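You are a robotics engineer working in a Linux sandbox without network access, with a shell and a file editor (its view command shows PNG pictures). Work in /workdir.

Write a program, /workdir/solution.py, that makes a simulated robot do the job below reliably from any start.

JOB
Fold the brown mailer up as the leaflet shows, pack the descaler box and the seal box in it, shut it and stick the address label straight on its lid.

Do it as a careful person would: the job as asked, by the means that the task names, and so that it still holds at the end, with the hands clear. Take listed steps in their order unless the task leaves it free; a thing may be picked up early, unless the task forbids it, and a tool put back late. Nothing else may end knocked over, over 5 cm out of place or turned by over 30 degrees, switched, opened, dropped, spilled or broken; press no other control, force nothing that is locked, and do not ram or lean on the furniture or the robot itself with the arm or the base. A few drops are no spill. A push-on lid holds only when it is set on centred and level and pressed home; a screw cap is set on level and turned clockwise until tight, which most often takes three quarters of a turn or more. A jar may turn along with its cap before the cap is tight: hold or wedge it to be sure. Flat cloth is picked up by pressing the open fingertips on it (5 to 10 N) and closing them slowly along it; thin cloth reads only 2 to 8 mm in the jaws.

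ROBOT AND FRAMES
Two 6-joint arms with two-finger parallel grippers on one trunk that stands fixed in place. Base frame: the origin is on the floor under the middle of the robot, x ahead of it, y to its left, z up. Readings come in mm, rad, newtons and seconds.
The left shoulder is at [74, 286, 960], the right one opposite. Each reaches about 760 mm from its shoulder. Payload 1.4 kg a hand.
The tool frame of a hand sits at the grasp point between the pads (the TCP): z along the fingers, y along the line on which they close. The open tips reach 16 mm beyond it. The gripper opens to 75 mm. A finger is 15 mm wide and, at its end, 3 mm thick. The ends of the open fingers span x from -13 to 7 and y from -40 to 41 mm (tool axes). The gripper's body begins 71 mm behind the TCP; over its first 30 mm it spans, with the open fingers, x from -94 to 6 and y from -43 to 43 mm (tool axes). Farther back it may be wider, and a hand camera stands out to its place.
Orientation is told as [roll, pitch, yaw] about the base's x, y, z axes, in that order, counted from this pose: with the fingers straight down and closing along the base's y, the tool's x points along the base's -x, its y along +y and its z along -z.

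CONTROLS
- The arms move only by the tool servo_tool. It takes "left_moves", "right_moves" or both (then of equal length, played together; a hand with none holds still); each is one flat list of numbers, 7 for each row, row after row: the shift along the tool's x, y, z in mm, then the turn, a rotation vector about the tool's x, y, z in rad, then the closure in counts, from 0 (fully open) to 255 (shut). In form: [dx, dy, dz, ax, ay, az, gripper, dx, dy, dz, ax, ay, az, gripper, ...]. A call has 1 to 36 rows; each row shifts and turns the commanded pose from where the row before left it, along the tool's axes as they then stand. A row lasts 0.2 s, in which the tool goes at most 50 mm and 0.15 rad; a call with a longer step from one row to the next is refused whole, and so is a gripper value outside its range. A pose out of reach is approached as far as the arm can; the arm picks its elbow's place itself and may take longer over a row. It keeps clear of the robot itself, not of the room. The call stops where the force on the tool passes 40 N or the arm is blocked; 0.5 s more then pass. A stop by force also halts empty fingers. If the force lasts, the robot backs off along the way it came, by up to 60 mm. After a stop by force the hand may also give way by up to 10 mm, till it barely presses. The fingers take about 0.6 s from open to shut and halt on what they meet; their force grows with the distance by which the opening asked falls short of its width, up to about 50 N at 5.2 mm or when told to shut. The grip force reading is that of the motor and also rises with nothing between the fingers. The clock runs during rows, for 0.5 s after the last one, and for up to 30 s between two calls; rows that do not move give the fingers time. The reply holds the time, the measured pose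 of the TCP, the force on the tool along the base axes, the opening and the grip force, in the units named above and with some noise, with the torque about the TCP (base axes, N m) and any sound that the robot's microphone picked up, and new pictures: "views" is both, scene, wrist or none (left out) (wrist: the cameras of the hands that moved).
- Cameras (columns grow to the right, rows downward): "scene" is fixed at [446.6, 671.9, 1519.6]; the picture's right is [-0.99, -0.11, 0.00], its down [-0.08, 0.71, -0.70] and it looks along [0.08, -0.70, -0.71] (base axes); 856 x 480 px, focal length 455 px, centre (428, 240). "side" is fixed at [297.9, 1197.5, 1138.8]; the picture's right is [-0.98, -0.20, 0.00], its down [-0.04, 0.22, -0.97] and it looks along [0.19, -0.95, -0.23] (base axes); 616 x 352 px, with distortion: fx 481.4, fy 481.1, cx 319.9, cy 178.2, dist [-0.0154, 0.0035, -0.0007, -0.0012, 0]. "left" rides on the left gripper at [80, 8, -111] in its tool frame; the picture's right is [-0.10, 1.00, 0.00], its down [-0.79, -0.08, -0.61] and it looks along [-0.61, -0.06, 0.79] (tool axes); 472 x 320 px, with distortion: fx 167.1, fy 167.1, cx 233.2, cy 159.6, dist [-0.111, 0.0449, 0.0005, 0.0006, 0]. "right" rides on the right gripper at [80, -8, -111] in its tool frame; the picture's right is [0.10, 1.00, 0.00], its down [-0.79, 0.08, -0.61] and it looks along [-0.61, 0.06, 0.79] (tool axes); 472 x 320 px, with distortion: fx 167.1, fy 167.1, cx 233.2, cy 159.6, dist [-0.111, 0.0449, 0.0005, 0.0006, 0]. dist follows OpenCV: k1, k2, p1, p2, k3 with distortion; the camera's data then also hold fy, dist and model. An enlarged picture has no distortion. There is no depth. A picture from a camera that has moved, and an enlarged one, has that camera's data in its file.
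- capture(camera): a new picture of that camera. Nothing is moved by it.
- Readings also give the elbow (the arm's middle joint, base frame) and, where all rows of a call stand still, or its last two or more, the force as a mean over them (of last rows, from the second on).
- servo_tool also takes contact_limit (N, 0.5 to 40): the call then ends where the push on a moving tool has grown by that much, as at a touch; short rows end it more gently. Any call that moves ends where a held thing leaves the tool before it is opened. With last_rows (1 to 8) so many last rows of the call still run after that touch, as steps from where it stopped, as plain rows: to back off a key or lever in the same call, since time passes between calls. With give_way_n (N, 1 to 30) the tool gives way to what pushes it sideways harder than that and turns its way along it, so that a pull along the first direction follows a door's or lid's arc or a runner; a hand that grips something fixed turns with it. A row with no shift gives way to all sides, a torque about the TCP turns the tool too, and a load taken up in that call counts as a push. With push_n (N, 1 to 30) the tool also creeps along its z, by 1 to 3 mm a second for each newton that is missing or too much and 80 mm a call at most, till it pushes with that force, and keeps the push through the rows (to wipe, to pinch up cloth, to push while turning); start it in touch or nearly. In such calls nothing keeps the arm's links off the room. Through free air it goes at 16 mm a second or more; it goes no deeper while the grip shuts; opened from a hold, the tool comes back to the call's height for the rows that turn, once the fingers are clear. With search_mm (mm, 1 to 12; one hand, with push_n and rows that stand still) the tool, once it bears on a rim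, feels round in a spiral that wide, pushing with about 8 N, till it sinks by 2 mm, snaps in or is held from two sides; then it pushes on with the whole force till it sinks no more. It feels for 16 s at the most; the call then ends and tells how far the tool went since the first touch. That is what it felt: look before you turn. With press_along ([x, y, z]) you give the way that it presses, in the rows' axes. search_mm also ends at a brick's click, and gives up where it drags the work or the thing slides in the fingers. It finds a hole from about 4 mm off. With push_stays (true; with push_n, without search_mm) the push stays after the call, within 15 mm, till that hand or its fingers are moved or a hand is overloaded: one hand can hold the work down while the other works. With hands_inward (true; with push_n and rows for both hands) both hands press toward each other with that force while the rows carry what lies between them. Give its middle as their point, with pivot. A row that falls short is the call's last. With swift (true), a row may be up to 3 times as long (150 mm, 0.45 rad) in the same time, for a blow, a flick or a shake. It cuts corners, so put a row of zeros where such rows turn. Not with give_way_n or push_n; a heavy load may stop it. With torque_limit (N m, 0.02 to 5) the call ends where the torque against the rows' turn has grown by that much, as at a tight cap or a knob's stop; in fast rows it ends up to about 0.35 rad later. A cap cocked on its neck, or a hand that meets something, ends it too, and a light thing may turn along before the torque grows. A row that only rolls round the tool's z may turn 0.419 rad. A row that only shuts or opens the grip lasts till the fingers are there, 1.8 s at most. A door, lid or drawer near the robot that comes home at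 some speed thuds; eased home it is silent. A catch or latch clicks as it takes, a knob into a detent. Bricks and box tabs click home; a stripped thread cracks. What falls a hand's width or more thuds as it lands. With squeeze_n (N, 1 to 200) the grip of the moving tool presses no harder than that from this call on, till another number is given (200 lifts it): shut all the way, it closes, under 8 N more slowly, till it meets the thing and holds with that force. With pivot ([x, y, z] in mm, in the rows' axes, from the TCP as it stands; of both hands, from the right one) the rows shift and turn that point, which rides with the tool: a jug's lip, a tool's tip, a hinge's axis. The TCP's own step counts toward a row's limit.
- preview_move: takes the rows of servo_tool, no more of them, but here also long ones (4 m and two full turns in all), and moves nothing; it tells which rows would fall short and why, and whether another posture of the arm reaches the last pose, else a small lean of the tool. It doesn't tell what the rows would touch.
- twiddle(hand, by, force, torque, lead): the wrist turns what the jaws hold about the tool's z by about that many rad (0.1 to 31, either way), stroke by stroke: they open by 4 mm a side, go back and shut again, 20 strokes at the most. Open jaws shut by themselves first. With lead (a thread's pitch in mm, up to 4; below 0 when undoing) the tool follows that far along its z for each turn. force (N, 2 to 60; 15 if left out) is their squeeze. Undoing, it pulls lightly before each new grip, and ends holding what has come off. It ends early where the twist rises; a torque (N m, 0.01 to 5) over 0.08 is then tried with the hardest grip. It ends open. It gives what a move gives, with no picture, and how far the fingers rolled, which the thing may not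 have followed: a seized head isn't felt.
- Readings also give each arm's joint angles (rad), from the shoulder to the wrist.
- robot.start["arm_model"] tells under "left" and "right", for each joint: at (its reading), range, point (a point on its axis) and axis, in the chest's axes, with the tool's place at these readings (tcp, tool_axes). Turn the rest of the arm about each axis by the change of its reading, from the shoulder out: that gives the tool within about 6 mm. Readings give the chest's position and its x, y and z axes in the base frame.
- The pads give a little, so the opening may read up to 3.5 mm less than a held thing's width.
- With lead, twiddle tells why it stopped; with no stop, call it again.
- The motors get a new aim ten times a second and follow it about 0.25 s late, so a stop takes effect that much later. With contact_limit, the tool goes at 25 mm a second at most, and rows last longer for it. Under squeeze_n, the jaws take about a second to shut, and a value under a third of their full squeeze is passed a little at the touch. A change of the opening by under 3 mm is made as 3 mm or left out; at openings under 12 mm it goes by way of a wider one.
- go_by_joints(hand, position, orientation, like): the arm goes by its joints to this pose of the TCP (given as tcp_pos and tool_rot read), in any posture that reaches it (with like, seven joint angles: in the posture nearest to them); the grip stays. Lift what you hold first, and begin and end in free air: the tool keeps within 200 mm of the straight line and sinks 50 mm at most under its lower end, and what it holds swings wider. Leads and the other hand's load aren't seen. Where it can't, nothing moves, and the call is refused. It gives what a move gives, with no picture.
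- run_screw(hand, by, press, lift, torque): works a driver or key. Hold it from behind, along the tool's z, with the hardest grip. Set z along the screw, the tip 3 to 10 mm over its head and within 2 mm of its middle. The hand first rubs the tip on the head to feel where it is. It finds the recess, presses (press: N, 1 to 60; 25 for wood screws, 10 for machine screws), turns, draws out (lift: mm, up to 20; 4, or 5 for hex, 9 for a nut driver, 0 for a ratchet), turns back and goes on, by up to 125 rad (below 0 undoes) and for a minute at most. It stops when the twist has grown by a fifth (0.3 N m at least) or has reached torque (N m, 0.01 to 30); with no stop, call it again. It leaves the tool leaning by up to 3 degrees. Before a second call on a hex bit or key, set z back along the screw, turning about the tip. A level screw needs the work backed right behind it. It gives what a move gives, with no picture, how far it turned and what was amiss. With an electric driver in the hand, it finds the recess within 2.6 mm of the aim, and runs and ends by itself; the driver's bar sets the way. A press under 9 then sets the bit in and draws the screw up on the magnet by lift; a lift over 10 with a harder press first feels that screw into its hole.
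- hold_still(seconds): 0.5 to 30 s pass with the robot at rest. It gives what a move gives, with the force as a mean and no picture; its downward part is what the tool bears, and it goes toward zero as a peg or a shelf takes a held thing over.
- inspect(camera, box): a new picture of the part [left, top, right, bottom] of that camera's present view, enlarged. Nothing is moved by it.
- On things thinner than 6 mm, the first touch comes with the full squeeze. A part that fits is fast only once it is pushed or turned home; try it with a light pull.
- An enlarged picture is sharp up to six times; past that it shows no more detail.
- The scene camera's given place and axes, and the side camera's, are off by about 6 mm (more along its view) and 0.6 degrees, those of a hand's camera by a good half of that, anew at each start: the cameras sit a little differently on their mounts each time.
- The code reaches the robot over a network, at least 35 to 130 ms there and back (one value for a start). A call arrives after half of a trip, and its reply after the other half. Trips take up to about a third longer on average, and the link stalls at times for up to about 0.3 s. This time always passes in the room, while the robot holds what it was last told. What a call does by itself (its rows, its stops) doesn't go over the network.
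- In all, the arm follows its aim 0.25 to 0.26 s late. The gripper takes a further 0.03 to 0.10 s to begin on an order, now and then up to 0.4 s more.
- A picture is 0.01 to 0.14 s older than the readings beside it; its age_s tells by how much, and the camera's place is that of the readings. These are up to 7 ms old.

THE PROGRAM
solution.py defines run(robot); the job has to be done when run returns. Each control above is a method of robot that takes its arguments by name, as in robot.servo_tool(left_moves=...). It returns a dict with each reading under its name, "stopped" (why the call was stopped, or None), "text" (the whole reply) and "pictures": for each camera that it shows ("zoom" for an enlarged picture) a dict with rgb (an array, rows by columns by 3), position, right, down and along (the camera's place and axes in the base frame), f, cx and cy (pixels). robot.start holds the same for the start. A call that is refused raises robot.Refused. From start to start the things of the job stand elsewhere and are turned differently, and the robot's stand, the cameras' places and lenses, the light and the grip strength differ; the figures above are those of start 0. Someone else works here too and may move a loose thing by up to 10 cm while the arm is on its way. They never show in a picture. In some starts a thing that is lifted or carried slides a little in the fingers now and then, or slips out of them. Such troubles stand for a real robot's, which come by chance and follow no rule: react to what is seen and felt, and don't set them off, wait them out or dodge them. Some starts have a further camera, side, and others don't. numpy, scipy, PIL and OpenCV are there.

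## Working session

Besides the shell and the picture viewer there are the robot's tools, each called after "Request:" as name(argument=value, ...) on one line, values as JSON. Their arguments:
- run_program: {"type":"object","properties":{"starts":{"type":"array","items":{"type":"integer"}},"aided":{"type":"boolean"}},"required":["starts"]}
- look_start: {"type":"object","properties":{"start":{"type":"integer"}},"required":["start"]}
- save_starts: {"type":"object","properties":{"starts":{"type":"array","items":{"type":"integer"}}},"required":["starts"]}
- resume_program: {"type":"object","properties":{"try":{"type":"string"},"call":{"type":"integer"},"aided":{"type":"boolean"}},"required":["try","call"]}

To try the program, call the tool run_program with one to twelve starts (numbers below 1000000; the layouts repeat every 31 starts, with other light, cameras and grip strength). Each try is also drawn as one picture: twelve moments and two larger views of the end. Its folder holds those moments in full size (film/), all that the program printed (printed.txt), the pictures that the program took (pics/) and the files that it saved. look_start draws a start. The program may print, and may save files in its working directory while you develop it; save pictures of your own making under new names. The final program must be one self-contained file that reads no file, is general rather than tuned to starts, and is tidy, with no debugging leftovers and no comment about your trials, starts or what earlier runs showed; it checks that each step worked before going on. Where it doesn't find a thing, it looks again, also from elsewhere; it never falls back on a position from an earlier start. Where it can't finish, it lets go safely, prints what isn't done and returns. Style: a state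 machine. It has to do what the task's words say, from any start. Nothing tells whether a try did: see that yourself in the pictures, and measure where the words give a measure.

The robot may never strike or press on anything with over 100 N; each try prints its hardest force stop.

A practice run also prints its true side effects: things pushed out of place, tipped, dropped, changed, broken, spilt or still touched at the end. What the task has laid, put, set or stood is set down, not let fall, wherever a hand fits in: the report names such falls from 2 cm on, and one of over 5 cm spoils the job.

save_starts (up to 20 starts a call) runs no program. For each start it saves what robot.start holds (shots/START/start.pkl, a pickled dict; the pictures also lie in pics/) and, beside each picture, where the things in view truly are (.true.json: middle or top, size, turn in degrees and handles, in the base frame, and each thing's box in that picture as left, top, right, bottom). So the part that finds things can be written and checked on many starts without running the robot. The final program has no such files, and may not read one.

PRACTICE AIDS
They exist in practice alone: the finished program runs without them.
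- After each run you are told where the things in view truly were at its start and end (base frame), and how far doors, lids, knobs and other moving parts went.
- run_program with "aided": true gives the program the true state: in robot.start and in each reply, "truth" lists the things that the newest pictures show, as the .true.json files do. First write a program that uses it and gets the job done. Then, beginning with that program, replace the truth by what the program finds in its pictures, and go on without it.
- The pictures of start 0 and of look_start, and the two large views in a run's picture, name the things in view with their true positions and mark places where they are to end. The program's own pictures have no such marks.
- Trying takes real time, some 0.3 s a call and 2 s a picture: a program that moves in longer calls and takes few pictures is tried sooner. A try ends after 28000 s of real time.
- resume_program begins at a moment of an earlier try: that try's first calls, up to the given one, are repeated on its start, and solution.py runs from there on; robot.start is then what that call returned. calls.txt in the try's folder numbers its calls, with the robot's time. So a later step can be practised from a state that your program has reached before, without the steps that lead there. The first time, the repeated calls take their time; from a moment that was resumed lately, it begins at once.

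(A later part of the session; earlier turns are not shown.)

```bash
cd /workdir && cat src/seeing.py src/job.py src/dev.py solution.py
```

```text
from cameras import *

# ---------------------------------------------------------------- seeing the folded mailer


def panel_edges(step=4.0):
    """For each panel, points round the edge of both its faces, and the way along the edge at each."""
    edges = {}
    for name, (*_, corners) in PANELS.items():
        points, ways = [], []
        for a, b in zip(corners, corners[1:] + corners[:1]):
            a, b = vec(*a, 0), vec(*b, 0)
            count = max(1, int(np.linalg.norm(b - a) / step))
            points += [a + (b - a) * (i + 0.5) / count for i in range(count)]
            ways += [unit(b - a)] * count
        edges[name] = np.vstack([points, points + CARD * Z]), np.vstack([ways, ways])
    return edges


def panel_rings():
    """Each panel's outline, with enough points on it to bend in a wide lens."""
    return {name: np.array([vec(*a, CARD / 2) + vec(*np.subtract(b, a), 0) * t
                            for a, b in zip(corners, corners[1:] + corners[:1]) for t in (0, 0.25, 0.5, 0.75)])
            for name, (*_, corners) in PANELS.items()}


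def panel_grids(step=14.0):
    """Points spread over each panel."""
    grid = np.mgrid[-240:240:step, -130:310:step].reshape(2, -1).T
    return {name: np.vstack([RINGS[name]] + [vec(*p, CARD / 2) for p in grid if cv2.pointPolygonTest(np.float32(corners), p, False) > 0])
            for name, (*_, corners) in PANELS.items()}


EDGES, RINGS = panel_edges(), panel_rings()
GRIDS = panel_grids()


class Mailer:
    """Where the mailer lies and how far each of its creases is folded, in degrees."""

    def __init__(self, place, angles=()):
        self.place, self.angles = place, {**dict.fromkeys(PANELS, 0.0), **dict(angles)}

    def changed(self, change, names):
        return Mailer(self.place.moved(*change[:3]), {**self.angles, **{n: self.angles[n] + d for n, d in zip(names, change[3:])}})

    def poses(self):
        return {name: (self.place.axes @ turn, self.place(shift)) for name, (turn, shift) in panel_poses(self.angles).items()}

    def point(self, panel, u, v, w=CARD / 2):
        turn, shift = self.poses()[panel]
        return turn @ vec(u, v, w) + shift

    def edges(self):
        poses = self.poses()
        return (np.vstack([EDGES[name][0] @ turn.T + shift for name, (turn, shift) in poses.items()]),
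                np.vstack([EDGES[name][1] @ turn.T for name, (turn, _) in poses.items()]))

    def spheres(self):
        points = np.vstack([GRIDS[name] @ turn.T + shift for name, (turn, shift) in self.poses().items()])
        return np.c_[points, np.full(len(points), 3.0)]

    def silhouette(self, camera, scale=1.0, faces=(0,)):
        mask = np.zeros([int(n * scale) for n in camera.image.shape[:2]], np.uint8)
        for name, (turn, shift) in self.poses().items():
            for w in faces:
                pixels = (camera.project((RINGS[name] + w * Z) @ turn.T + shift) + 0.5) * scale - 0.5
                cv2.fillPoly(mask, [np.int32(np.clip(pixels, -4000, 4000) * 16)], 1, shift=4)
        return mask


class View:
    """A camera in its true place, and which of its pixels the robot hides."""

    def __init__(self, camera, hidden):
        self.camera, self.hidden, self.warmth = camera, np.uint8(hidden), camera.warmth()
        self.scale = 200 / camera.image.shape[1]
        size = [int(n * self.scale) for n in camera.image.shape[1::-1]]
        self.votes = cv2.resize((camera.card() - 0.5) * (hidden == 0), size, interpolation=cv2.INTER_AREA)

    def agreement(self, mailer):
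        return float((self.votes * mailer.silhouette(self.camera, self.scale)).sum())


def search_mailer(views, mailer, doubts, drift):
    """Moves the mailer and its doubtful creases, step by smaller step, till its silhouette covers the card best."""
    names = list(doubts)
    spread = vec(drift, drift, drift / 2.5, *doubts.values())
    change = np.zeros(len(spread))

    def merit(x):
        return sum(view.agreement(mailer.changed(x, names)) for view in views) - 2 * ((x / spread) ** 2).sum()

    best = merit(change)
    for size in (1, 0.5, 0.25, 0.25, 0.12):
        for k in range(len(spread)):
            for trial in [change + np.eye(len(spread))[k] * spread[k] * size * t for t in (-2, -1, -0.5, 0.5, 1, 2)]:
                score = merit(trial)
                if score > best:
                    best, change = score, trial
    return change, spread


def fit_mailer(views, mailer, doubts, drift=8.0):
    """The mailer as the views show it, the share of its outline found, and how sure each doubtful crease now is."""
    names = list(doubts)
    change, spread = search_mailer(views, mailer, doubts, drift)
    for reach in (6, 4, 3, 2):
        guess, found, expected = mailer.changed(change, names), [], 0
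        points, ways = guess.edges()
        for view in views:
            cover = guess.silhouette(view.camera, 2.0, (-CARD / 2, CARD / 2))
            pixels, normals = view.camera.normals(points, ways)
            normals *= np.where(sample(cover, 2 * (pixels + 3 * normals) + 0.5) > 0, -1, 1)[:, None]
            covered = [sample(cover, 2 * (pixels + k * normals) + 0.5) > 0 for k in (-3, 0.9, 2, 4)]
            seen = covered[0] & ~np.any(covered[1:], 0) & view.camera.shows(pixels) & (sample(view.hidden, pixels) == 0)
            if seen.sum() > 10:
                edges, fall = find_edges(view.warmth, pixels[seen], normals[seen], reach)
                clear = fall > 0.2 * np.percentile(fall, 75)
                found.append((view.camera, np.flatnonzero(seen)[clear], edges[clear], normals[seen][clear]))
                expected += seen.sum()
        if not found:
            return mailer, 0.0, doubts

        def misfit(x):
            points = mailer.changed(x, names).edges()[0]
            return np.concatenate([((camera.project(points[used]) - edges) * normals).sum(1)
                                   for camera, used, edges, normals in found] + [x / spread])

        fit = least_squares(misfit, change, loss="cauchy", f_scale=max(0.7, reach / 4), x_scale=spread, ftol=1e-4)
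        change = fit.x
    sure = 2 * np.sqrt(np.diag(np.linalg.pinv(fit.jac.T @ fit.jac)))[3:]
    return mailer.changed(change, names), (abs(fit.fun[:-len(spread)]) < 1.5).sum() / expected, dict(zip(names, sure))


class Eyes:
    """Takes pictures and puts their cameras in their true places."""

    def __init__(self, hands):
        self.hands, self.robot = hands, hands.robot
        self.scene = Camera(self.robot.start["pictures"]["scene"])
        self.scene_error = np.zeros(6), self.scene.position

    def picture(self, name):
        return Camera(self.robot.capture(camera=name)["pictures"][name])

    def share_hidden(self, spheres):
        """How much of the table the spheres hide from the scene camera."""
        rays = np.mgrid[220:700:30, -400:500:30, TABLE:TABLE + 1].reshape(3, -1).T - self.scene.position
        rays /= np.linalg.norm(rays, axis=1, keepdims=True)
        centres = spheres[:, :3] - self.scene.position
        return ((centres**2).sum(1) - (rays @ centres.T) ** 2 < (spheres[:, 3] + 15) ** 2).any(1).mean()

    def robot_mask(self, camera, sides):
        mask = np.zeros(camera.image.shape[:2], np.uint8)
        for arm in (self.hands[side] for side in sides):
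            for sphere in arm_spheres(arm.side, arm.joints + arm.errors[:6], arm.gap):
                centre = sphere[:3] + arm.errors[6:9]
                depth = (centre - camera.position) @ camera.axes[:, 2]
                if depth > 1.5 * sphere[3]:
                    radius = (sphere[3] + 5) / depth * camera.focal[0] + 2
                    cv2.circle(mask, [int(v) for v in camera.project(centre)], int(radius), 1, -1)
        return mask

    def hand_view(self, side):
        arm, camera = self.hands[side], self.picture(side)
        true = true_camera(arm, camera, joints_of_picture(arm, camera), arm.errors)
        hidden = hand_mask(in_hand(camera, side, arm.errors[11:]), arm.gap) | self.robot_mask(true, set(SIGN) - {side})
        return View(true, hidden | camera.dark(2))

    def scene_view(self, centre=None, half=300.0):
        if centre is None:
            camera = self.picture("scene")
        else:
            given = self.scene.moved(*self.scene_error)
            pixels = given.project(centre + half * np.array([X, -X, Y, -Y, 0.8 * Z]))
            size = vec(*self.scene.image.shape[1::-1])
            box = np.r_[np.clip(pixels.min(0), 0, size - 40), np.clip(pixels.max(0), 40, size)]
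            camera = Camera(self.robot.inspect(camera="scene", box=[int(v) for v in box])["pictures"]["zoom"])
        camera = camera.moved(*self.scene_error)
        return View(camera, self.robot_mask(camera, SIGN) | camera.dark(2))
from skills import *

# ---------------------------------------------------------------- the job

TURNING_SPOT = vec(395, 280, TABLE)
WALL_SPOT = Frame(410, 235, 10)


class Job(Skills):
    def find_blank(self):
        self.park("left", "right")
        place, score = find_blank(self.eyes.scene_view().camera)
        if score < 0.45:
            raise Trouble("the flat mailer was not found")
        self.mailer = Mailer(place)

    def slide_blank(self, target):
        """The left hand presses on the middle of the floor and draws the blank along."""
        hands, place = self.hands, self.mailer.place
        self.pin("left", place(0, 0, CARD), tool_axes(-Z, -X), force=6)
        way = unit(target - place.origin)
        hands.move(speed=80, left=hands["left"].goal.shifted(target - place.origin, force=2.6 * way - 6 * Z))
        hands.settle("left", pressed=[Z], within=2)
        self.lift_off("left")
        self.mailer.place = Frame(*target[:2], place.yaw)

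    def turn_blank(self, yaw, spot, way):
        """The right hand pins the middle of the floor and the left one pushes a spot of the blank's edge round it."""
        hands, place = self.hands, self.mailer.place
        outward = unit((place.origin - SHOULDER["right"]) * [1, 1, 0])
        self.pin("right", place(0, 0, CARD), tool_axes(1.1 * outward - Z, np.cross(outward, Z)), force=6)

        def on_edge(frame, off=0.0, force=0.0):
            point, push = frame(spot - off * way), frame.axes @ way
            away = (point - SHOULDER["left"]) * [1, 1, 0]
            axes = tool_axes(unit(away) * np.clip((np.linalg.norm(away) - 380) / 350, 0, 1) - Z, -away)
            goal = touching(point, axes, -Z, force=3)
            return goal.shifted(-push * (push @ axes @ (touching(point, axes, push).at - goal.at)), force=goal.force + force * push)

        self.pin("left", on_edge(place, 10).point, on_edge(place, 10).axes, force=3)
        frames = [Frame(*place.origin[:2], angle) for angle in np.linspace(place.yaw, yaw, 2 + int(abs(yaw - place.yaw) / 8))]
        hands.move(speed=80, left=[on_edge(frame, force=3) for frame in frames])
        hands.settle("left", pressed=[Z], within=3)
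        self.show("turned", "left", "right")
        self.lift_off("left")
        self.lift_off("right")
        self.mailer.place = frames[-1]
"""experiment helpers: a spying robot, checkpoints for resume, dry runs"""
import pickle,glob,os,sys,traceback,json
from job import *
np.set_printoptions(precision=1,suppress=True,linewidth=200)
SHORT={'front wall':'F','back wall':'B','right front ear':'rfe','left front ear':'lfe','right back ear':'rbe','left back ear':'lbe','right outer wall':'RO','left outer wall':'LO','right wall top':'RT','left wall top':'LT','right inner wall':'RI','left inner wall':'LI','lid':'LID','tuck flap':'TF','right lid wing':'rw','left lid wing':'lw'}
KNOWN={'stopped','text','time_s','pictures','truth','chest position','chest axes'}
class Spy:
    def __init__(s,robot): s.robot=robot;s.start=dict(robot.start);s.start['pictures']={'scene':pickle.load(open('/workdir/shots/0/start.pkl','rb'))['pictures']['scene'],**robot.start.get('pictures',{})};s.n=0;s.truth=robot.start.get('truth');s.Refused=robot.Refused;s.last=robot.start;s.log=[];s.known={}
    def __getattr__(s,name):
        def call(**k):
            r=getattr(s.robot,name)(**k);s.n+=1
            if r.get('truth'): s.truth=r['truth'];s.known.update(s.things())
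            if 'left_tcp_pos' in r:
                s.last=r;extra={k:v for k,v in r.items() if k not in KNOWN and not k.startswith(('left_','right_')) and 'joints allow' not in k}
                if extra: print('   #%d extra'%s.n,extra)
            s.log.append((s.n,name,s.angles(),r.get('time_s')))
            return r
        return call
    def things(s):
        t=s.truth;t=t['things'] if isinstance(t,dict) else t
        return {x['name']:x for x in t or []}
    def angles(s):
        now=s.things();th={**s.known,**now};m=th.get('brown mailer',{})
        return '%s y%d%s '%(','.join(str(int(v)) for v in m.get('centre',[])),m.get('yaw',0),' t%d'%m['tilt'] if m.get('tilt') else '')+' '.join('%s%s%d'%(SHORT.get(n[13:],n[13:]),'=' if n in now else '?',t['now']) for n,t in sorted(th.items()) if 'now' in t and abs(t['now'])>=1)
class Dev(Job):
    dry=False
    def __init__(s,robot):
        s.spy=Spy(robot);Job.__init__(s,s.spy)
    def show(s,tag,*sides):
        o='#%d %s'%(s.spy.n,tag);f=lambda v:','.join('%.0f'%x for x in v)
        for h in sides:
            a=s.hands[h];M=s.mailer.place.axes if s.mailer else np.eye(3);o+=' |%s e%s F%s'%(h[0],f(-a.miss()[:3]@M),f(a.push()@M))+(' g%.1f'%a.gap if abs(a.gap-a.goal.gap)>1.5 else '')
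        print(o,'|',s.spy.angles())
    def seen(s,tag=''):
        m=s.mailer;print('   seen',tag,m.place.origin[:2],'%.1f'%m.place.yaw,' '.join('%s=%.0f'%(''.join(w[0] for w in n.split()) if ' ' in n else n,a) for n,a in m.angles.items() if abs(a)>=1))
    def look(s,*a,tag='',**k):
        if s.dry: return
        views,share,sure=Job.look(s,*a,**k);s.seen(tag+' q%.2f'%share+''.join(' ~%.0f'%v for v in sure.values()));s.overlay(views,'v');return views,share,sure
    def checkpoint(s,name):
        if s.dry: return
        st={k:v for k,v in vars(s).items() if k not in('spy','hands','eyes')}
        pickle.dump((s.spy.n,st,s.hands.arms,{k:v for k,v in vars(s.eyes).items() if k not in('hands','robot')}),open('cp_%s.pkl'%name,'wb'));print('checkpoint',name,'call',s.spy.n)
    def restore(s,run,name):
        s.spy.n,st,s.hands.arms,ey=pickle.load(open(glob.glob('/workdir/runs/%s*/cp_%s.pkl'%(run,name))[0],'rb'));st.pop('dry',0);st.pop('touching',0);vars(s).update(st);vars(s.eyes).update(ey)
        if s.dry: s.spy.robot.set(s.hands.arms)
    def snap(s,cam='scene',centre=None,half=220):
        if s.dry: return
        if cam in SIGN: return s.eyes.picture(cam)
        c=s.eyes.scene if cam=='scene' else s.cams.get(cam) or Camera(pickle.load(open('/workdir/shots/0/start.pkl','rb'))['pictures']['side'])
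        P=s.mailer.place(0,0,50) if centre is None else centre;x,y=c.project(P);h=half/((P-c.position)@c.axes[:,2])*c.focal[0];H,W=c.image.shape[:2]
        s.spy.inspect(camera=cam,box=[int(max(0,x-h*1.3)),int(max(0,y-h)),int(min(W,x+h*1.3)),int(min(H,y+h))])
    def overlay(s,views,name):
        for i,v in enumerate(views):
            im=np.ascontiguousarray(np.uint8(v.camera.image[...,::-1]));k=2 if im.shape[1]<500 else 1;im=cv2.resize(im,None,fx=k,fy=k)
            for p in v.camera.project(s.mailer.edges()[0][::2]): cv2.circle(im,tuple(int(x) for x in np.clip((p+.5)*k,-9,5000)),0,(0,0,255),-1)
            cv2.imwrite('ov_%04d_%s%d.png'%(s.spy.n,name,i),im)
def experiment(f):
    def run(robot):
        d=Dev(robot);d.dry=getattr(robot,'dry',False) is True
        d.cams={k:Camera(v) for k,v in robot.start.get('pictures',{}).items() if k in('scene','side')}
        try: f(d)
        except Trouble as e:
            print('TROUBLE',e,[l.strip()[-60:] for l in traceback.format_exc().split('\n') if 'File' in l][1:-2])
            d.show('trouble','left','right');d.snap()
        finally:
            if not d.dry: pickle.dump(d.spy.log,open('log.pkl','wb'))
    return run
import sys; sys.path.insert(0,'/workdir/src')
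from dev import *
@experiment
def run(d):
    d.restore('024_start0','A');H=d.hands;P=d.mailer.place;A=P.axes
    d.pin('right',P(0,-12,CARD),A@leaning(0,45,-U),force=11);H.move(right=H['right'].goal.but(force=A@vec(0,1.5,-11)));d.show('pin','right')
    d.scoop('left','back',(0,FLAP_EDGE),A@leaning(0,-5,-U),44,4.5,curl=.04)
    def at(r,a): c,s=polar(a);return P(0,HALF_DEPTH+r*c,r*s)
    d.mailer.angles.update(back=1,lid=18,flap=0);d.look({'flap':10,'lid':15,'back':5});d.snap('side')
    P=d.mailer.place;A=P.axes
    def sh(r,a,az,t): return Goal(at(r,a),A@about(Z,az)@leaning(0,-t,-U))
    d.touching=('flap','lid','back')
    H.move(left=[sh(280,30,20,20),sh(265,6,25,42),sh(255,2,25,45),sh(215,3,22,50)]);d.show('low','left');d.snap('side');
    for a in((200,20,18,52),(160,35,10,54),(110,48,5,56),(52,58,0,58)):
        H.move(speed=80,left=sh(*a));d.show('shovel','left')
    d.snap('side')
    for a in(70,85,100,115,130,142,152,160,167):
        H.track('left',[d.pushing('back',(0,113),A@leaning(0,-np.interp(a,(70,130),(56,42)),-U),a)]);d.show('push %d'%a,'left')
    H.settle('left');d.show('settled','left','right');d.snap('side');d.snap()
    H.move(speed=80,left=[d.pushing('back',(0,113),A@leaning(0,-52,-U),a,off=2) for a in(150,125,100,75)]);d.lift_off('left',A@vec(0,80,0));d.show('released','left');d.snap('side')
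    d.mailer.angles.update(back=85,lid=-10,flap=0);d.look({'back':15,'lid':25,'flap':15})
    d.checkpoint('B')
```

```bash
cd /workdir && cat src/cameras.py mock.py mont.py
```

```text
from arms import *
from mailer import *

# ---------------------------------------------------------------- cameras


class Camera:
    """A picture and the place from which it was taken."""

    def __init__(self, picture):
        self.image = picture["rgb"].astype(np.float32)
        self.position = vec(*picture["position"])
        u, _, vt = np.linalg.svd(np.array([picture["right"], picture["down"], picture["along"]], float).T)
        self.axes = u @ vt
        self.focal = vec(picture["f"], picture.get("fy", picture["f"]))
        self.centre = vec(picture["cx"], picture["cy"]) - 0.5
        self.lens = np.zeros(5) if picture.get("dist") is None else vec(*picture["dist"])

    def placed(self, position, axes):
        other = object.__new__(Camera)
        vars(other).update(vars(self), position=position, axes=axes)
        return other

    def moved(self, change, pivot):
        turn = rotation(change[3:])
        return self.placed(pivot + turn @ (self.position - pivot) + change[:3], turn @ self.axes)

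    def project(self, points):
        local = (points - self.position) @ self.axes
        depth = np.maximum(local[..., 2], 1e-3)
        x, y = local[..., 0] / depth, local[..., 1] / depth
        k1, k2, p1, p2, _ = self.lens
        r = np.minimum(x * x + y * y, 9)
        k = 1 + k1 * r + k2 * r * r
        return np.stack([x * k + 2 * p1 * x * y + p2 * (r + 2 * x * x),
                         y * k + p1 * (r + 2 * y * y) + 2 * p2 * x * y], -1) * self.focal + self.centre

    def shows(self, pixels, border=3):
        return ((pixels > border) & (pixels < vec(*self.image.shape[1::-1]) - 1 - border)).all(-1)

    def normals(self, points, ways):
        """Pixels of edge points, and the picture's direction to the right of the way along the edge."""
        pixels = self.project(points)
        normals = (self.project(points + 0.1 * ways) - pixels)[:, ::-1] * [-1, 1]
        return pixels, normals / (np.linalg.norm(normals, axis=1, keepdims=True) + 1e-9)

    def warmth(self):
        return self.image[..., 0] - self.image[..., 2]

    def card(self):
        """How much each pixel looks like brown card: about 1 on card, 0 on the table and on dark things."""
        red, green, blue = cv2.GaussianBlur(self.image, (0, 0), 1).transpose(2, 0, 1)
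        tint = (red - blue) / (red + green + blue + 30)
        browns = tint[(tint > 0.1) & (tint < 0.25)]
        level = np.percentile(browns, 70) if browns.size > 300 else 0.16
        return np.clip((tint - level + 0.1) / 0.05, 0, 1)

    def dark(self, grow=3):
        value = cv2.GaussianBlur(self.image.max(2), (0, 0), 1)
        return cv2.dilate(np.uint8(value < 0.42 * np.percentile(value, 85)), np.ones((2 * grow + 1,) * 2)) > 0


def sample(image, pixels):
    return map_coordinates(image, [pixels[..., 1], pixels[..., 0]], order=1, mode="nearest")


def find_edges(image, pixels, normals, reach):
    """Along each normal, the place where the image falls most steeply, and how steeply."""
    steps = np.arange(-reach - 2, reach + 2.01, 0.5)
    line = pixels[:, None] + steps[:, None] * normals[:, None]
    beside = (normals[:, ::-1] * [1, -1])[:, None]
    fall = -2 * gaussian_filter1d(sum(sample(image, line + k * beside) for k in (-1, 0, 1)) / 3, 1.6, axis=1, order=1)
    best, rows = 4 + np.argmax(fall[:, 4:-4], 1), np.arange(len(pixels))
    a, b, c = (fall[rows, best + k] for k in (-1, 0, 1))
    offsets = steps[best] + 0.5 * np.clip(0.5 * (a - c) / np.minimum(a - 2 * b + c, -1e-6), -1, 1)
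    return pixels + offsets[:, None] * normals, b


def fit_camera(camera, image, points, ways, pivot, spread, reaches, hidden):
    """The change of the camera's pose that lays known edges on those in the image, its covariance, and the share found."""
    change = np.zeros(6)
    for reach in reaches:
        pixels, normals = camera.moved(change, pivot).normals(points, ways)
        seen = camera.shows(pixels) & (sample(hidden, pixels) == 0)
        if seen.sum() < 40:
            return None
        edges, fall = find_edges(image, pixels[seen], normals[seen], reach)
        clear = fall > 0.3 * np.percentile(fall, 75)
        used, edges, normals = points[seen][clear], edges[clear], normals[seen][clear]

        def misfit(x):
            return np.r_[((camera.moved(x, pivot).project(used) - edges) * normals).sum(1), 0.3 * x / spread]

        fit = least_squares(misfit, change, loss="cauchy", f_scale=max(0.3, reach / 6), x_scale=spread)
        change = fit.x
    return change, 0.25 * np.linalg.inv(fit.jac.T @ fit.jac), (abs(fit.fun[:-6]) < 0.6).sum() / seen.sum()


def on_table(camera, image, left, far, size, step, height=TABLE):
    """The image as seen from above: rows run toward the robot from x = far, columns to its right from y = left."""
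    rows, columns = np.mgrid[:size[0], :size[1]]
    pixels = camera.project(np.stack([far - rows * step, left - columns * step, np.full(size, height)], -1)).astype(np.float32)
    return cv2.remap(image, pixels[..., 0], pixels[..., 1], cv2.INTER_LINEAR)


def find_blank(camera):
    """Where the flat blank lies, and how well its shape matches (about 1 at best)."""
    step, left, far, half = 5.0, 1050.0, 1150.0, 66
    card = on_table(camera, camera.card(), left, far, (280, 340), step)
    best = (-1, None)
    for yaw in range(-180, 180, 3):
        shape = np.zeros((2 * half + 1,) * 2, np.float32)
        for *_, corners in PANELS.values():
            flat = np.array(corners) @ about(Z, yaw)[:2, :2].T
            cv2.fillPoly(shape, [np.int32(np.round(half - flat[:, ::-1] / step))], 1)
        ring = cv2.dilate(shape, np.ones((9, 9))) - shape
        _, score, _, (column, row) = cv2.minMaxLoc(cv2.matchTemplate(card, shape / shape.sum() - ring / ring.sum(), cv2.TM_CCORR))
        if score > best[0]:
            best = score, Frame(far - (row + half) * step, left - (column + half) * step, yaw)
    score, place = best
    points, ways = blank_outline()
    for reach in (5, 3, 2):
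        pixels, normals = camera.normals(place(points), ways @ place.axes.T)
        edges, fall = find_edges(camera.warmth(), pixels, normals, reach)
        clear = camera.shows(pixels) & (fall > 0.3 * np.percentile(fall, 75))
        place = place.moved(*least_squares(lambda x: ((camera.project(place.moved(*x)(points)) - edges) * normals).sum(1)[clear],
                                           np.zeros(3), loss="soft_l1").x)
    return place, score


# ---------------------------------------------------------------- calibration against the flat blank

CAMERA_PLACE = {"left": vec(80.3, 7.8, -111.6), "right": vec(80.3, -7.8, -110.5)}
CAMERA_AXES = {side: np.array([[0.0973 * s, 0.9953, 0], [-0.7871, 0.0769 * s, -0.6121], [-0.6092, 0.0596 * s, 0.7908]]).T
               for side, s in SIGN.items()}
FINGER_INSIDE = [(3, 37.5, 14.5), (-4, 37.5, 15.1), (-13, 37.5, 7.1), (-22, 37.5, -5.2), (-33, 37.5, -23.2), (-44, 37.5, -39.6)]
FINGER_OUTSIDE = [(7, 54.0, -38), (7, 48.4, -25), (7, 43.4, -12), (7, 41.9, -3), (7, 40.5, 5), (7, 38.8, 13)]
ERROR_SPREAD = vec(0.025, 0.015, 0.015, 0.04, 0.04, 0.04, 10, 2, 3, 0.008, 0.008, 0.6, 0.6, 0.8, 0.004, 0.004, 0.004)


def in_hand(camera, side, mount):
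    """A hand's camera in the axes of its tool."""
    return camera.placed(CAMERA_PLACE[side], CAMERA_AXES[side]).moved(mount, TIP)


def joints_of_picture(arm, camera):
    axes = camera.axes @ CAMERA_AXES[arm.side].T
    return arm.bent(arm_joints(arm.side, camera.position - axes @ CAMERA_PLACE[arm.side], axes))


def true_camera(arm, camera, joints, errors):
    position, axes = arm.pose_at(joints, errors)
    local = in_hand(camera, arm.side, errors[11:])
    return camera.placed(position + axes @ local.position, axes @ local.axes)


def hand_mask(camera, gap):
    """The pixels that a hand hides from its own camera, which is given in the tool's axes."""
    mask = np.zeros(camera.image.shape[:2], np.uint8)
    parts = [[(x, y, z) for x in (-94, 8) for y in (-46, 46) for z in (-101, -62)],
             [(x, y, z) for x in (-72, -14) for y in (-30, 30) for z in (-135, -100)]]
    for s in (-1, 1):
        parts.append([(x, s * (gap / 2 + y), z) for x, z, thick in ((7, 16, 3), (-7, 16, 3), (7, -55, 27), (-60, -40, 20), (7, -75, 27))
                      for y in (0, thick)])
    for part in parts:
        cv2.fillConvexPoly(mask, cv2.convexHull(np.int32(camera.project(np.array(part, float)).round())), 1)
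    return cv2.dilate(mask, np.ones((7, 7)))


def fit_mount(side, camera):
    """How the camera sits on its hand, from the outline of the open fingers."""
    points, ways = [], []
    for line in map(np.array, (FINGER_INSIDE, FINGER_OUTSIDE)):
        for outline in (line[::-1], line * [1, -1, 1]):
            for a, b in zip(outline, outline[1:]):
                points += [a + (b - a) * t for t in (0.125, 0.375, 0.625, 0.875)]
                ways += [unit(b - a)] * 4
    fit = fit_camera(in_hand(camera, side, np.zeros(6)), -camera.image.mean(2), np.array(points), -np.array(ways), TIP,
                     vec(3, 3, 4, 0.006, 0.006, 0.006), (9, 6, 4, 2, 2), np.zeros(camera.image.shape[:2], np.uint8))
    return fit[0] if fit and fit[2] > 0.7 else None


def locate_camera(camera, place, hidden, pivot):
    """Where a hand's camera truly is, from the flat blank in its picture: that pose and its covariance."""
    points, ways = blank_outline()
    points, ways = place(points), ways @ place.axes.T
    card, hidden = cv2.GaussianBlur(camera.card(), (0, 0), 2), np.uint8(hidden | camera.dark())
    best = (-np.inf, None)
    for pan in np.radians(np.arange(-9, 9.1, 1.5)):
        for tilt in np.radians(np.arange(-9, 9.1, 1.5)):
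            trial = camera.placed(camera.position, camera.axes @ rotation([tilt, pan, 0]))
            pixels, normals = trial.normals(points, ways)
            seen = camera.shows(pixels) & (sample(hidden, pixels) == 0)
            score = (sample(card, pixels - 5 * normals) - sample(card, pixels + 5 * normals))[seen].sum()
            best = max(best, (score, trial), key=lambda pair: pair[0])
    fit = fit_camera(best[1], camera.warmth(), points, ways, pivot, vec(10, 10, 10, 0.05, 0.05, 0.05), (12, 8, 5, 3, 2), hidden)
    return (best[1].moved(fit[0], pivot), fit[1]) if fit and fit[2] > 0.6 else None


def fit_arms(hands, sightings, mounts, place):
    """Sets the arms' errors so that they explain the sightings, each a camera's pose in the blank's axes.
    Returns where the blank then lies, and what remains unexplained of each sighting in mm."""
    slack = np.diag(vec(0.5, 0.5, 0.5, 0.002, 0.002, 0.002) ** 2)
    weights = [np.linalg.inv(np.linalg.cholesky(covariance + slack)) for *_, covariance in sightings]
    expected = np.concatenate([np.r_[np.zeros(11), mounts[side]] for side in mounts] + [np.zeros(3)])
    spread = np.r_[np.tile(ERROR_SPREAD, len(mounts)), 100, 100, 10]

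    def misses(x):
        errors, blank = dict(zip(mounts, x[:-3].reshape(-1, 17))), place.moved(*x[-3:])
        for side, joints, pivot, seen, _ in sightings:
            model = true_camera(hands[side], seen, joints, errors[side])
            turn = blank.axes.T @ model.axes @ seen.axes.T
            shift = blank.local(model.position) + turn @ (pivot - seen.position) - pivot
            yield np.r_[blank.axes @ shift, blank.axes @ rotation_vector(turn)]

    start = np.concatenate([np.r_[hands[side].errors[:11], mounts[side]] for side in mounts] + [np.zeros(3)])
    x = least_squares(lambda x: np.concatenate([w @ miss for w, miss in zip(weights, misses(x))] + [(x - expected) / spread]),
                      start, x_scale=spread, loss="soft_l1", f_scale=2.5, ftol=1e-4).x
    for side, errors in zip(mounts, x[:-3].reshape(-1, 17)):
        hands[side].errors = errors
    return place.moved(*x[-3:]), np.array([np.linalg.norm(miss[:3]) for miss in misses(x)])
"""dry run: python3 mock.py START ; ideal arms, drawn pictures; reports clearances"""
import sys,glob,json,pickle,runpy,os; sys.path.insert(0,'/workdir/src')
import dev
from dev import *
class Mock:
    dry=True
    class Refused(Exception): pass
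    def __init__(s,n):
        s.start=pickle.load(open(f'/workdir/shots/{n}/start.pkl','rb'));s.r=dict(s.start);s.k=0
        s.c={h:[*arm_points(h,Arm(h,s.r).joints)[:2],0] for h in SIGN};s.job=None
    def set(s,arms):
        s.c={h:[*arm_points(h,a.aim)[:2],255*(1-a.goal.gap/75)] for h,a in arms.items()}
    def out(s):
        for h,c in s.c.items():
            p,R=c[:2]
            if s.job and h in s.loaded: p,R,_=arm_points(h,s.loaded[h])
            s.r[h+'_tcp_pos']=list(p);s.r[h+'_tool_rot']=list(Rotation.from_matrix(R*[-1,1,-1]).as_euler('xyz'));s.r[h+'_finger_gap']=75*(1-c[2]/255)
        return dict(s.r,stopped=None,text='')
    loaded={}
    def __getattr__(s,n): return lambda **k:s.out()
def play(self,steps,options):
    """ideal motion, with checks"""
    w={};job=JOB[0];job.spy.n+=1
    for goals in (dict(zip(steps,row)) for row in zip(*steps.values())):
        for h,g in goals.items():
            a=self[h];a.goal=g;a.trim=np.zeros(6);a.aim=a.aim_for(g);a.joints=a.joints_for(g);a.gap=g.gap
            for q in(a.aim,a.joints):
                if joint_room(q)<.04: w[h+' reach']=min(w.get(h+' reach',(9,)),(round(joint_room(q),2),str(np.degrees(q).round())))
            if min(a.aim[4],np.pi-a.aim[4])<.2: w[h+' singular']=1
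        def low(k,v,lim):
            if v<lim: w[k]=min(w.get(k,99),round(v))
        sp={h:arm_spheres(h,self[h].aim,self[h].gap) for h in SIGN};low('arms(aim)',gap_between(*sp.values()),5)
        for h in steps: low(h+' trunk',gap_to_trunk(sp[h]),0)
        sp={h:arm_spheres(h,self[h].joints,self[h].gap) for h in SIGN};low('arms',gap_between(*sp.values()),5)
        for h in steps:
            g=goals[h];P=hand_points(g.gap)@g.axes.T+g.position;low(h+' table',min(P[:,2].min(),(sp[h][:29,2]-sp[h][:29,3]).min())-TABLE,-.5)
            low(h+' board',(np.hypot(np.maximum(sp[h][:,1]-20,0),np.maximum(sp[h][:,2]-830,0))-sp[h][:,3]).min() if getattr(job,'mind_board',True) else 9,0)
            if job.mailer:
                for name,(T,sh) in job.mailer.poses().items():
                    if name in getattr(job,'touching',()) or not any(abs(job.mailer.angles[k])>5 for k in chain(name)): continue
                    L=(sp[h][:,:3]-sh)@T;poly=np.float32(PANELS[name][3]);near=abs(L[:,2]-1.5)<sp[h][:,3]+1
                    for l,r in zip(L[near],sp[h][near,3]):
                        if r>11: low(h+' '+name,np.hypot(max(0,-cv2.pointPolygonTest(poly,(l[0],l[1]),True)),l[2]-1.5)-r-1.5,0)
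    if w:
        f=[x for x in traceback.extract_stack() if x.filename.endswith(('job.py','solution.py','skills.py'))][-1];key=(f.name,f.lineno,tuple(w))
        if key not in SAID or os.environ.get('ALL'): print('MOCK',f.name,f.lineno,w,file=sys.stderr)
        SAID.add(key)
SAID=set()
def chain(n): return [] if n is None else [n]+chain(PANELS[n][0])
def hand_points(gap):
    P=[(x,s*(gap/2+y),z) for s in(-1,1) for x,z,t in((7,16,3),(-7,16,3),(-22,-3,8),(-44,-23,15),(-64,-36,20),(-101,-47,25),(7,-50,25),(7,-70,27),(-94,-70,27)) for y in(0,t)]
    return np.array(P+[(x,y,z) for x in(-94,6) for y in(-43,43) for z in(-71,-101)]+[(x,y,z) for x in(70,105) for y in(-22,22) for z in(-100,-136)],float)
JOB=[]
if __name__=='__main__':
    Hands.play=play;Hands.settle=lambda *a,**k:None;Arm.correct=lambda *a,**k:None;Hands.wait=lambda *a,**k:None
    init=Dev.__init__
    def init2(s,r): init(s,r);JOB.append(s)
    Dev.__init__=init2;n=int(sys.argv[1]) if len(sys.argv)>1 else 0
    def fb(s): s.park('left','right');x,y,a=json.load(open('/workdir/truepose.json'))[n];s.mailer=Mailer(Frame(x,y,np.degrees(a)))
    Dev.find_blank=fb
    def cal(s):
        for h in SIGN:
            G=s.calibration_goals(h,11)
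            for g in G: s.swing(h,g)
            s.park(h)
        s.misses=0
    Dev.calibrate=cal
    os.makedirs('/tmp/mock',exist_ok=True);os.chdir('/tmp/mock')
    if not os.environ.get('V'): sys.stdout=open('out.txt','w')
    try: runpy.run_path('/workdir/solution.py')['run'](Mock(n))
    finally: print('mock done',file=sys.stderr)
import sys,glob,cv2,numpy as np,os
# usage: mont.py [run|-] cols scale pattern... ; makes pics/m.png
def last(): return sorted(glob.glob('/workdir/runs/*'))[-1]
run=last() if sys.argv[1]=='-' else glob.glob('/workdir/runs/%s*'%sys.argv[1])[0]
cols=int(sys.argv[2]);sc=float(sys.argv[3]);fs=[]
for p in sys.argv[4:]: fs+=sorted(glob.glob(os.path.join(run,p)))
ims=[]
for f in fs:
    im=cv2.imread(f);im=cv2.resize(im,None,fx=sc,fy=sc,interpolation=cv2.INTER_AREA);cv2.putText(im,os.path.basename(f)[:-4],(3,14),0,.5,(0,255,255),1);ims.append(im)
H=max(i.shape[0] for i in ims);W=max(i.shape[1] for i in ims)
o=np.zeros((H*((len(ims)+cols-1)//cols),W*cols,3),np.uint8)
for k,im in enumerate(ims): o[k//cols*H:k//cols*H+im.shape[0],k%cols*W:k%cols*W+im.shape[1]]=im
cv2.imwrite('/workdir/pics/m.png',o);print(run,len(ims),o.shape)
```

Request:
resume_program(try="024_start0", call=133, aided=true)

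```text
start 0: the program ran to its end; ended at 289 s after 46 calls; force stops 0; side effects: sp box is still touched; picture: runs/030_start0/film.png
truly, at the start (base frame, mm): brown mailer middle [424.0, 115.0, 741.0], turned -84.0 degrees; descaler box middle [561.0, -416.0, 762.0], turned -17.0 degrees; brown mailer inside top [428.0, 115.0, 743.0], turned -84.0 degrees; seal box middle [586.0, -335.0, 761.0], turned -17.0 degrees; address label middle [616.0, -241.0, 827.0], turned -17.0 degrees; brown mailer right front ear middle [345.0, -16.0, 741.0], turned to -0.0 degrees (shut 90.0, open 0.0); brown mailer front wall middle [332.0, 106.0, 741.0], turned to 0.0 degrees (shut 90.0, open 0.0); brown mailer right outer wall middle [437.0, -15.0, 741.0], turned to 0.0 degrees (shut 90.0, open 0.0); brown mailer right wall top middle [440.0, -49.0, 741.0], turned to 0.0 degrees (shut 90.0, open 0.0); brown mailer left front ear middle [321.0, 228.0, 741.0], turned to -0.0 degrees (shut 90.0, open 0.0); brown mailer right inner wall middle [443.0, -84.0, 741.0], turned to 0.0 degrees (shut 90.0, open 0.0); brown mailer left outer wall middle [412.0, 244.0, 741.0], turned to 0.0 degrees (shut 90.0, open 0.0); brown mailer right back ear middle [527.0, 2.0, 741.0], turned to 0.0 degrees (shut 90.0, open 0.0); brown mailer back wall middle [517.0, 124.0, 741.0], turned to -0.0 degrees (shut 90.0, open 0.0); brown mailer left wall top middle [408.0, 279.0, 741.0], turned to 0.0 degrees (shut 90.0, open 0.0); brown mailer left inner wall middle [405.0, 313.0, 741.0], turned to 0.0 degrees (shut 90.0, open 0.0)
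truly, at the end (base frame, mm): brown mailer middle [403.0, 222.0, 741.0], turned 7.0 degrees; descaler box middle [561.0, -416.0, 762.0], turned -17.0 degrees; brown mailer inside top [403.0, 226.0, 743.0], turned 7.0 degrees; seal box middle [586.0, -335.0, 761.0], turned -17.0 degrees; address label middle [616.0, -241.0, 827.0], turned -17.0 degrees; brown mailer front wall middle [415.0, 130.0, 742.0], turned to 0.2 degrees (shut 90.0, open 0.0); brown mailer back wall middle [395.0, 286.0, 773.0], turned to 83.6 degrees (shut 90.0, open 0.0); brown mailer lid middle [394.0, 298.0, 863.0], turned to -1.7 degrees (shut 90.0, open 0.0); brown mailer left outer wall middle [274.0, 206.0, 742.0], turned to 0.2 degrees (shut 90.0, open 0.0); brown mailer right outer wall middle [532.0, 238.0, 742.0], turned to 0.1 degrees (shut 90.0, open 0.0); brown mailer left front ear middle [293.0, 116.0, 742.0], turned to 0.0 degrees (shut 90.0, open 0.0); brown mailer right front ear middle [536.0, 146.0, 742.0], turned to 0.0 degrees (shut 90.0, open 0.0); brown mailer left back ear middle [274.0, 278.0, 771.0], turned to -14.3 degrees (shut 90.0, open 0.0); brown mailer right back ear middle [515.0, 308.0, 771.0], turned to -14.3 degrees (shut 90.0, open 0.0); brown mailer left lid wing middle [284.0, 285.0, 864.0], turned to -0.0 degrees (shut 90.0, open 0.0); brown mailer right lid wing middle [504.0, 312.0, 864.0], turned to -0.0 degrees (shut 90.0, open 0.0)
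truly, parts that move: brown mailer right front ear turns from 90 (shut) to 0 (open) degrees: -0 at the start, -0 to -0 on the way, 0 at the end; brown mailer front wall turns from 90 (shut) to 0 (open) degrees: 0 at the start, 0 to 0.2 on the way, 0.2 at the end; brown mailer right outer wall turns from 90 (shut) to 0 (open) degrees: 0 at the start, 0 to 0.1 on the way, 0.1 at the end; brown mailer right wall top turns from 90 (shut) to 0 (open) degrees: 0 at the start, 0 to 0 on the way, -0 at the end; brown mailer left front ear turns from 90 (shut) to 0 (open) degrees: -0 at the start, -0 to -0 on the way, 0 at the end; brown mailer right inner wall turns from 90 (shut) to 0 (open) degrees: 0 at the start, 0 to 0 on the way, 0 at the end; brown mailer left outer wall turns from 90 (shut) to 0 (open) degrees: 0 at the start, 0 to 0.2 on the way, 0.2 at the end; brown mailer right back ear turns from 90 (shut) to 0 (open) degrees: 0 at the start, -34.1 to 0 on the way, -14.3 at the end
#138 pin |r e-3,0,1 F1,3,-12 | 399,236,741 y9 
#145 on edge |l e3,1,1 F-0,-4,-2 | 399,236,741 y9 
#146 scooped |l e3,-3,-3 F-0,-3,-1 | 399,236,741 y9 B=11 LID=41 TF=5
   seen  q0.87 ~4 ~3 ~1 [401.1 233.6] 8.1 back=1 lid=9 flap=-2
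#152 low |l e1,4,0 F0,0,0 | 399,236,741 y9 LID=12
#154 shovel |l e1,9,-3 F-0,-1,1 | 399,236,741 y9 B=4 LID=25 TF=1
#155 shovel |l e3,11,-2 F0,-2,-0 | 399,236,741 y9 B=10 LID=37 TF=3
#156 shovel |l e4,12,-3 F0,-2,0 | 399,236,741 y9 B=12 LID=59 TF=-1
#157 shovel |l e13,31,-9 F-1,-8,-1 | 401,232,741 y8 B=21 LID=57 TF=-1
#159 push 70 |l e10,16,1 F-0,-7,-0 | 402,231,741 y7 B=50 LID=38 TF=-1
#160 push 85 |l e8,-5,12 F-1,-5,-2 | 402,231,741 y7 B=83 LID=32 TF?-1
#161 push 100 |l e-4,-7,1 F-1,-3,-2 | 402,231,741 y7 B=99 LID=32 TF?-1
#162 push 115 |l e-4,9,-12 F0,-4,-1 | 402,231,741 y7 B=101 LID=32 TF?-1
#163 push 130 |l e3,14,-7 F-0,-7,-3 | 402,231,741 y7 B=112 LID=21 TF?-1
#164 push 142 |l e3,13,-5 F-0,-8,-3 | 402,230,741 y7 B=128 TF?-1
#165 push 152 |l e3,13,-1 F-0,-11,-5 | 402,228,741 y7 B=136 lbe=-2 LID=-11 rbe=-2 TF?-1
#166 push 160 |l e3,14,4 F0,-15,-9 | 402,228,741 y7 B=139 lbe=-8 LID=-16 rbe=-8 TF?-1
#167 push 167 |l e3,13,8 F0,-17,-12 | 402,226,741 y7 B=143 lbe=-16 LID=-21 rbe=-16 TF?-1
#171 settled |l e2,6,6 F2,-17,-17 |r e0,-10,1 F1,6,-14 | 403,222,741 y7 B=148 lbe=-33 LID=-28 rbe=-33 TF?-1
#175 released |l e2,-3,2 F-0,1,0 | 403,222,741 y7 B=83 lbe=-14 LID=-1 rbe=-14 TF?-1
   seen  q0.82 ~2 ~4 ~4 [405.4 218.6] 6.4 back=84 lid=-3
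checkpoint B call 179
```

```bash
cd /workdir && python3 mont.py - 3 0.6 'pics/*zoom.png'
```

```text
/workdir/runs/030_start0 8 (864, 1542, 3)
```

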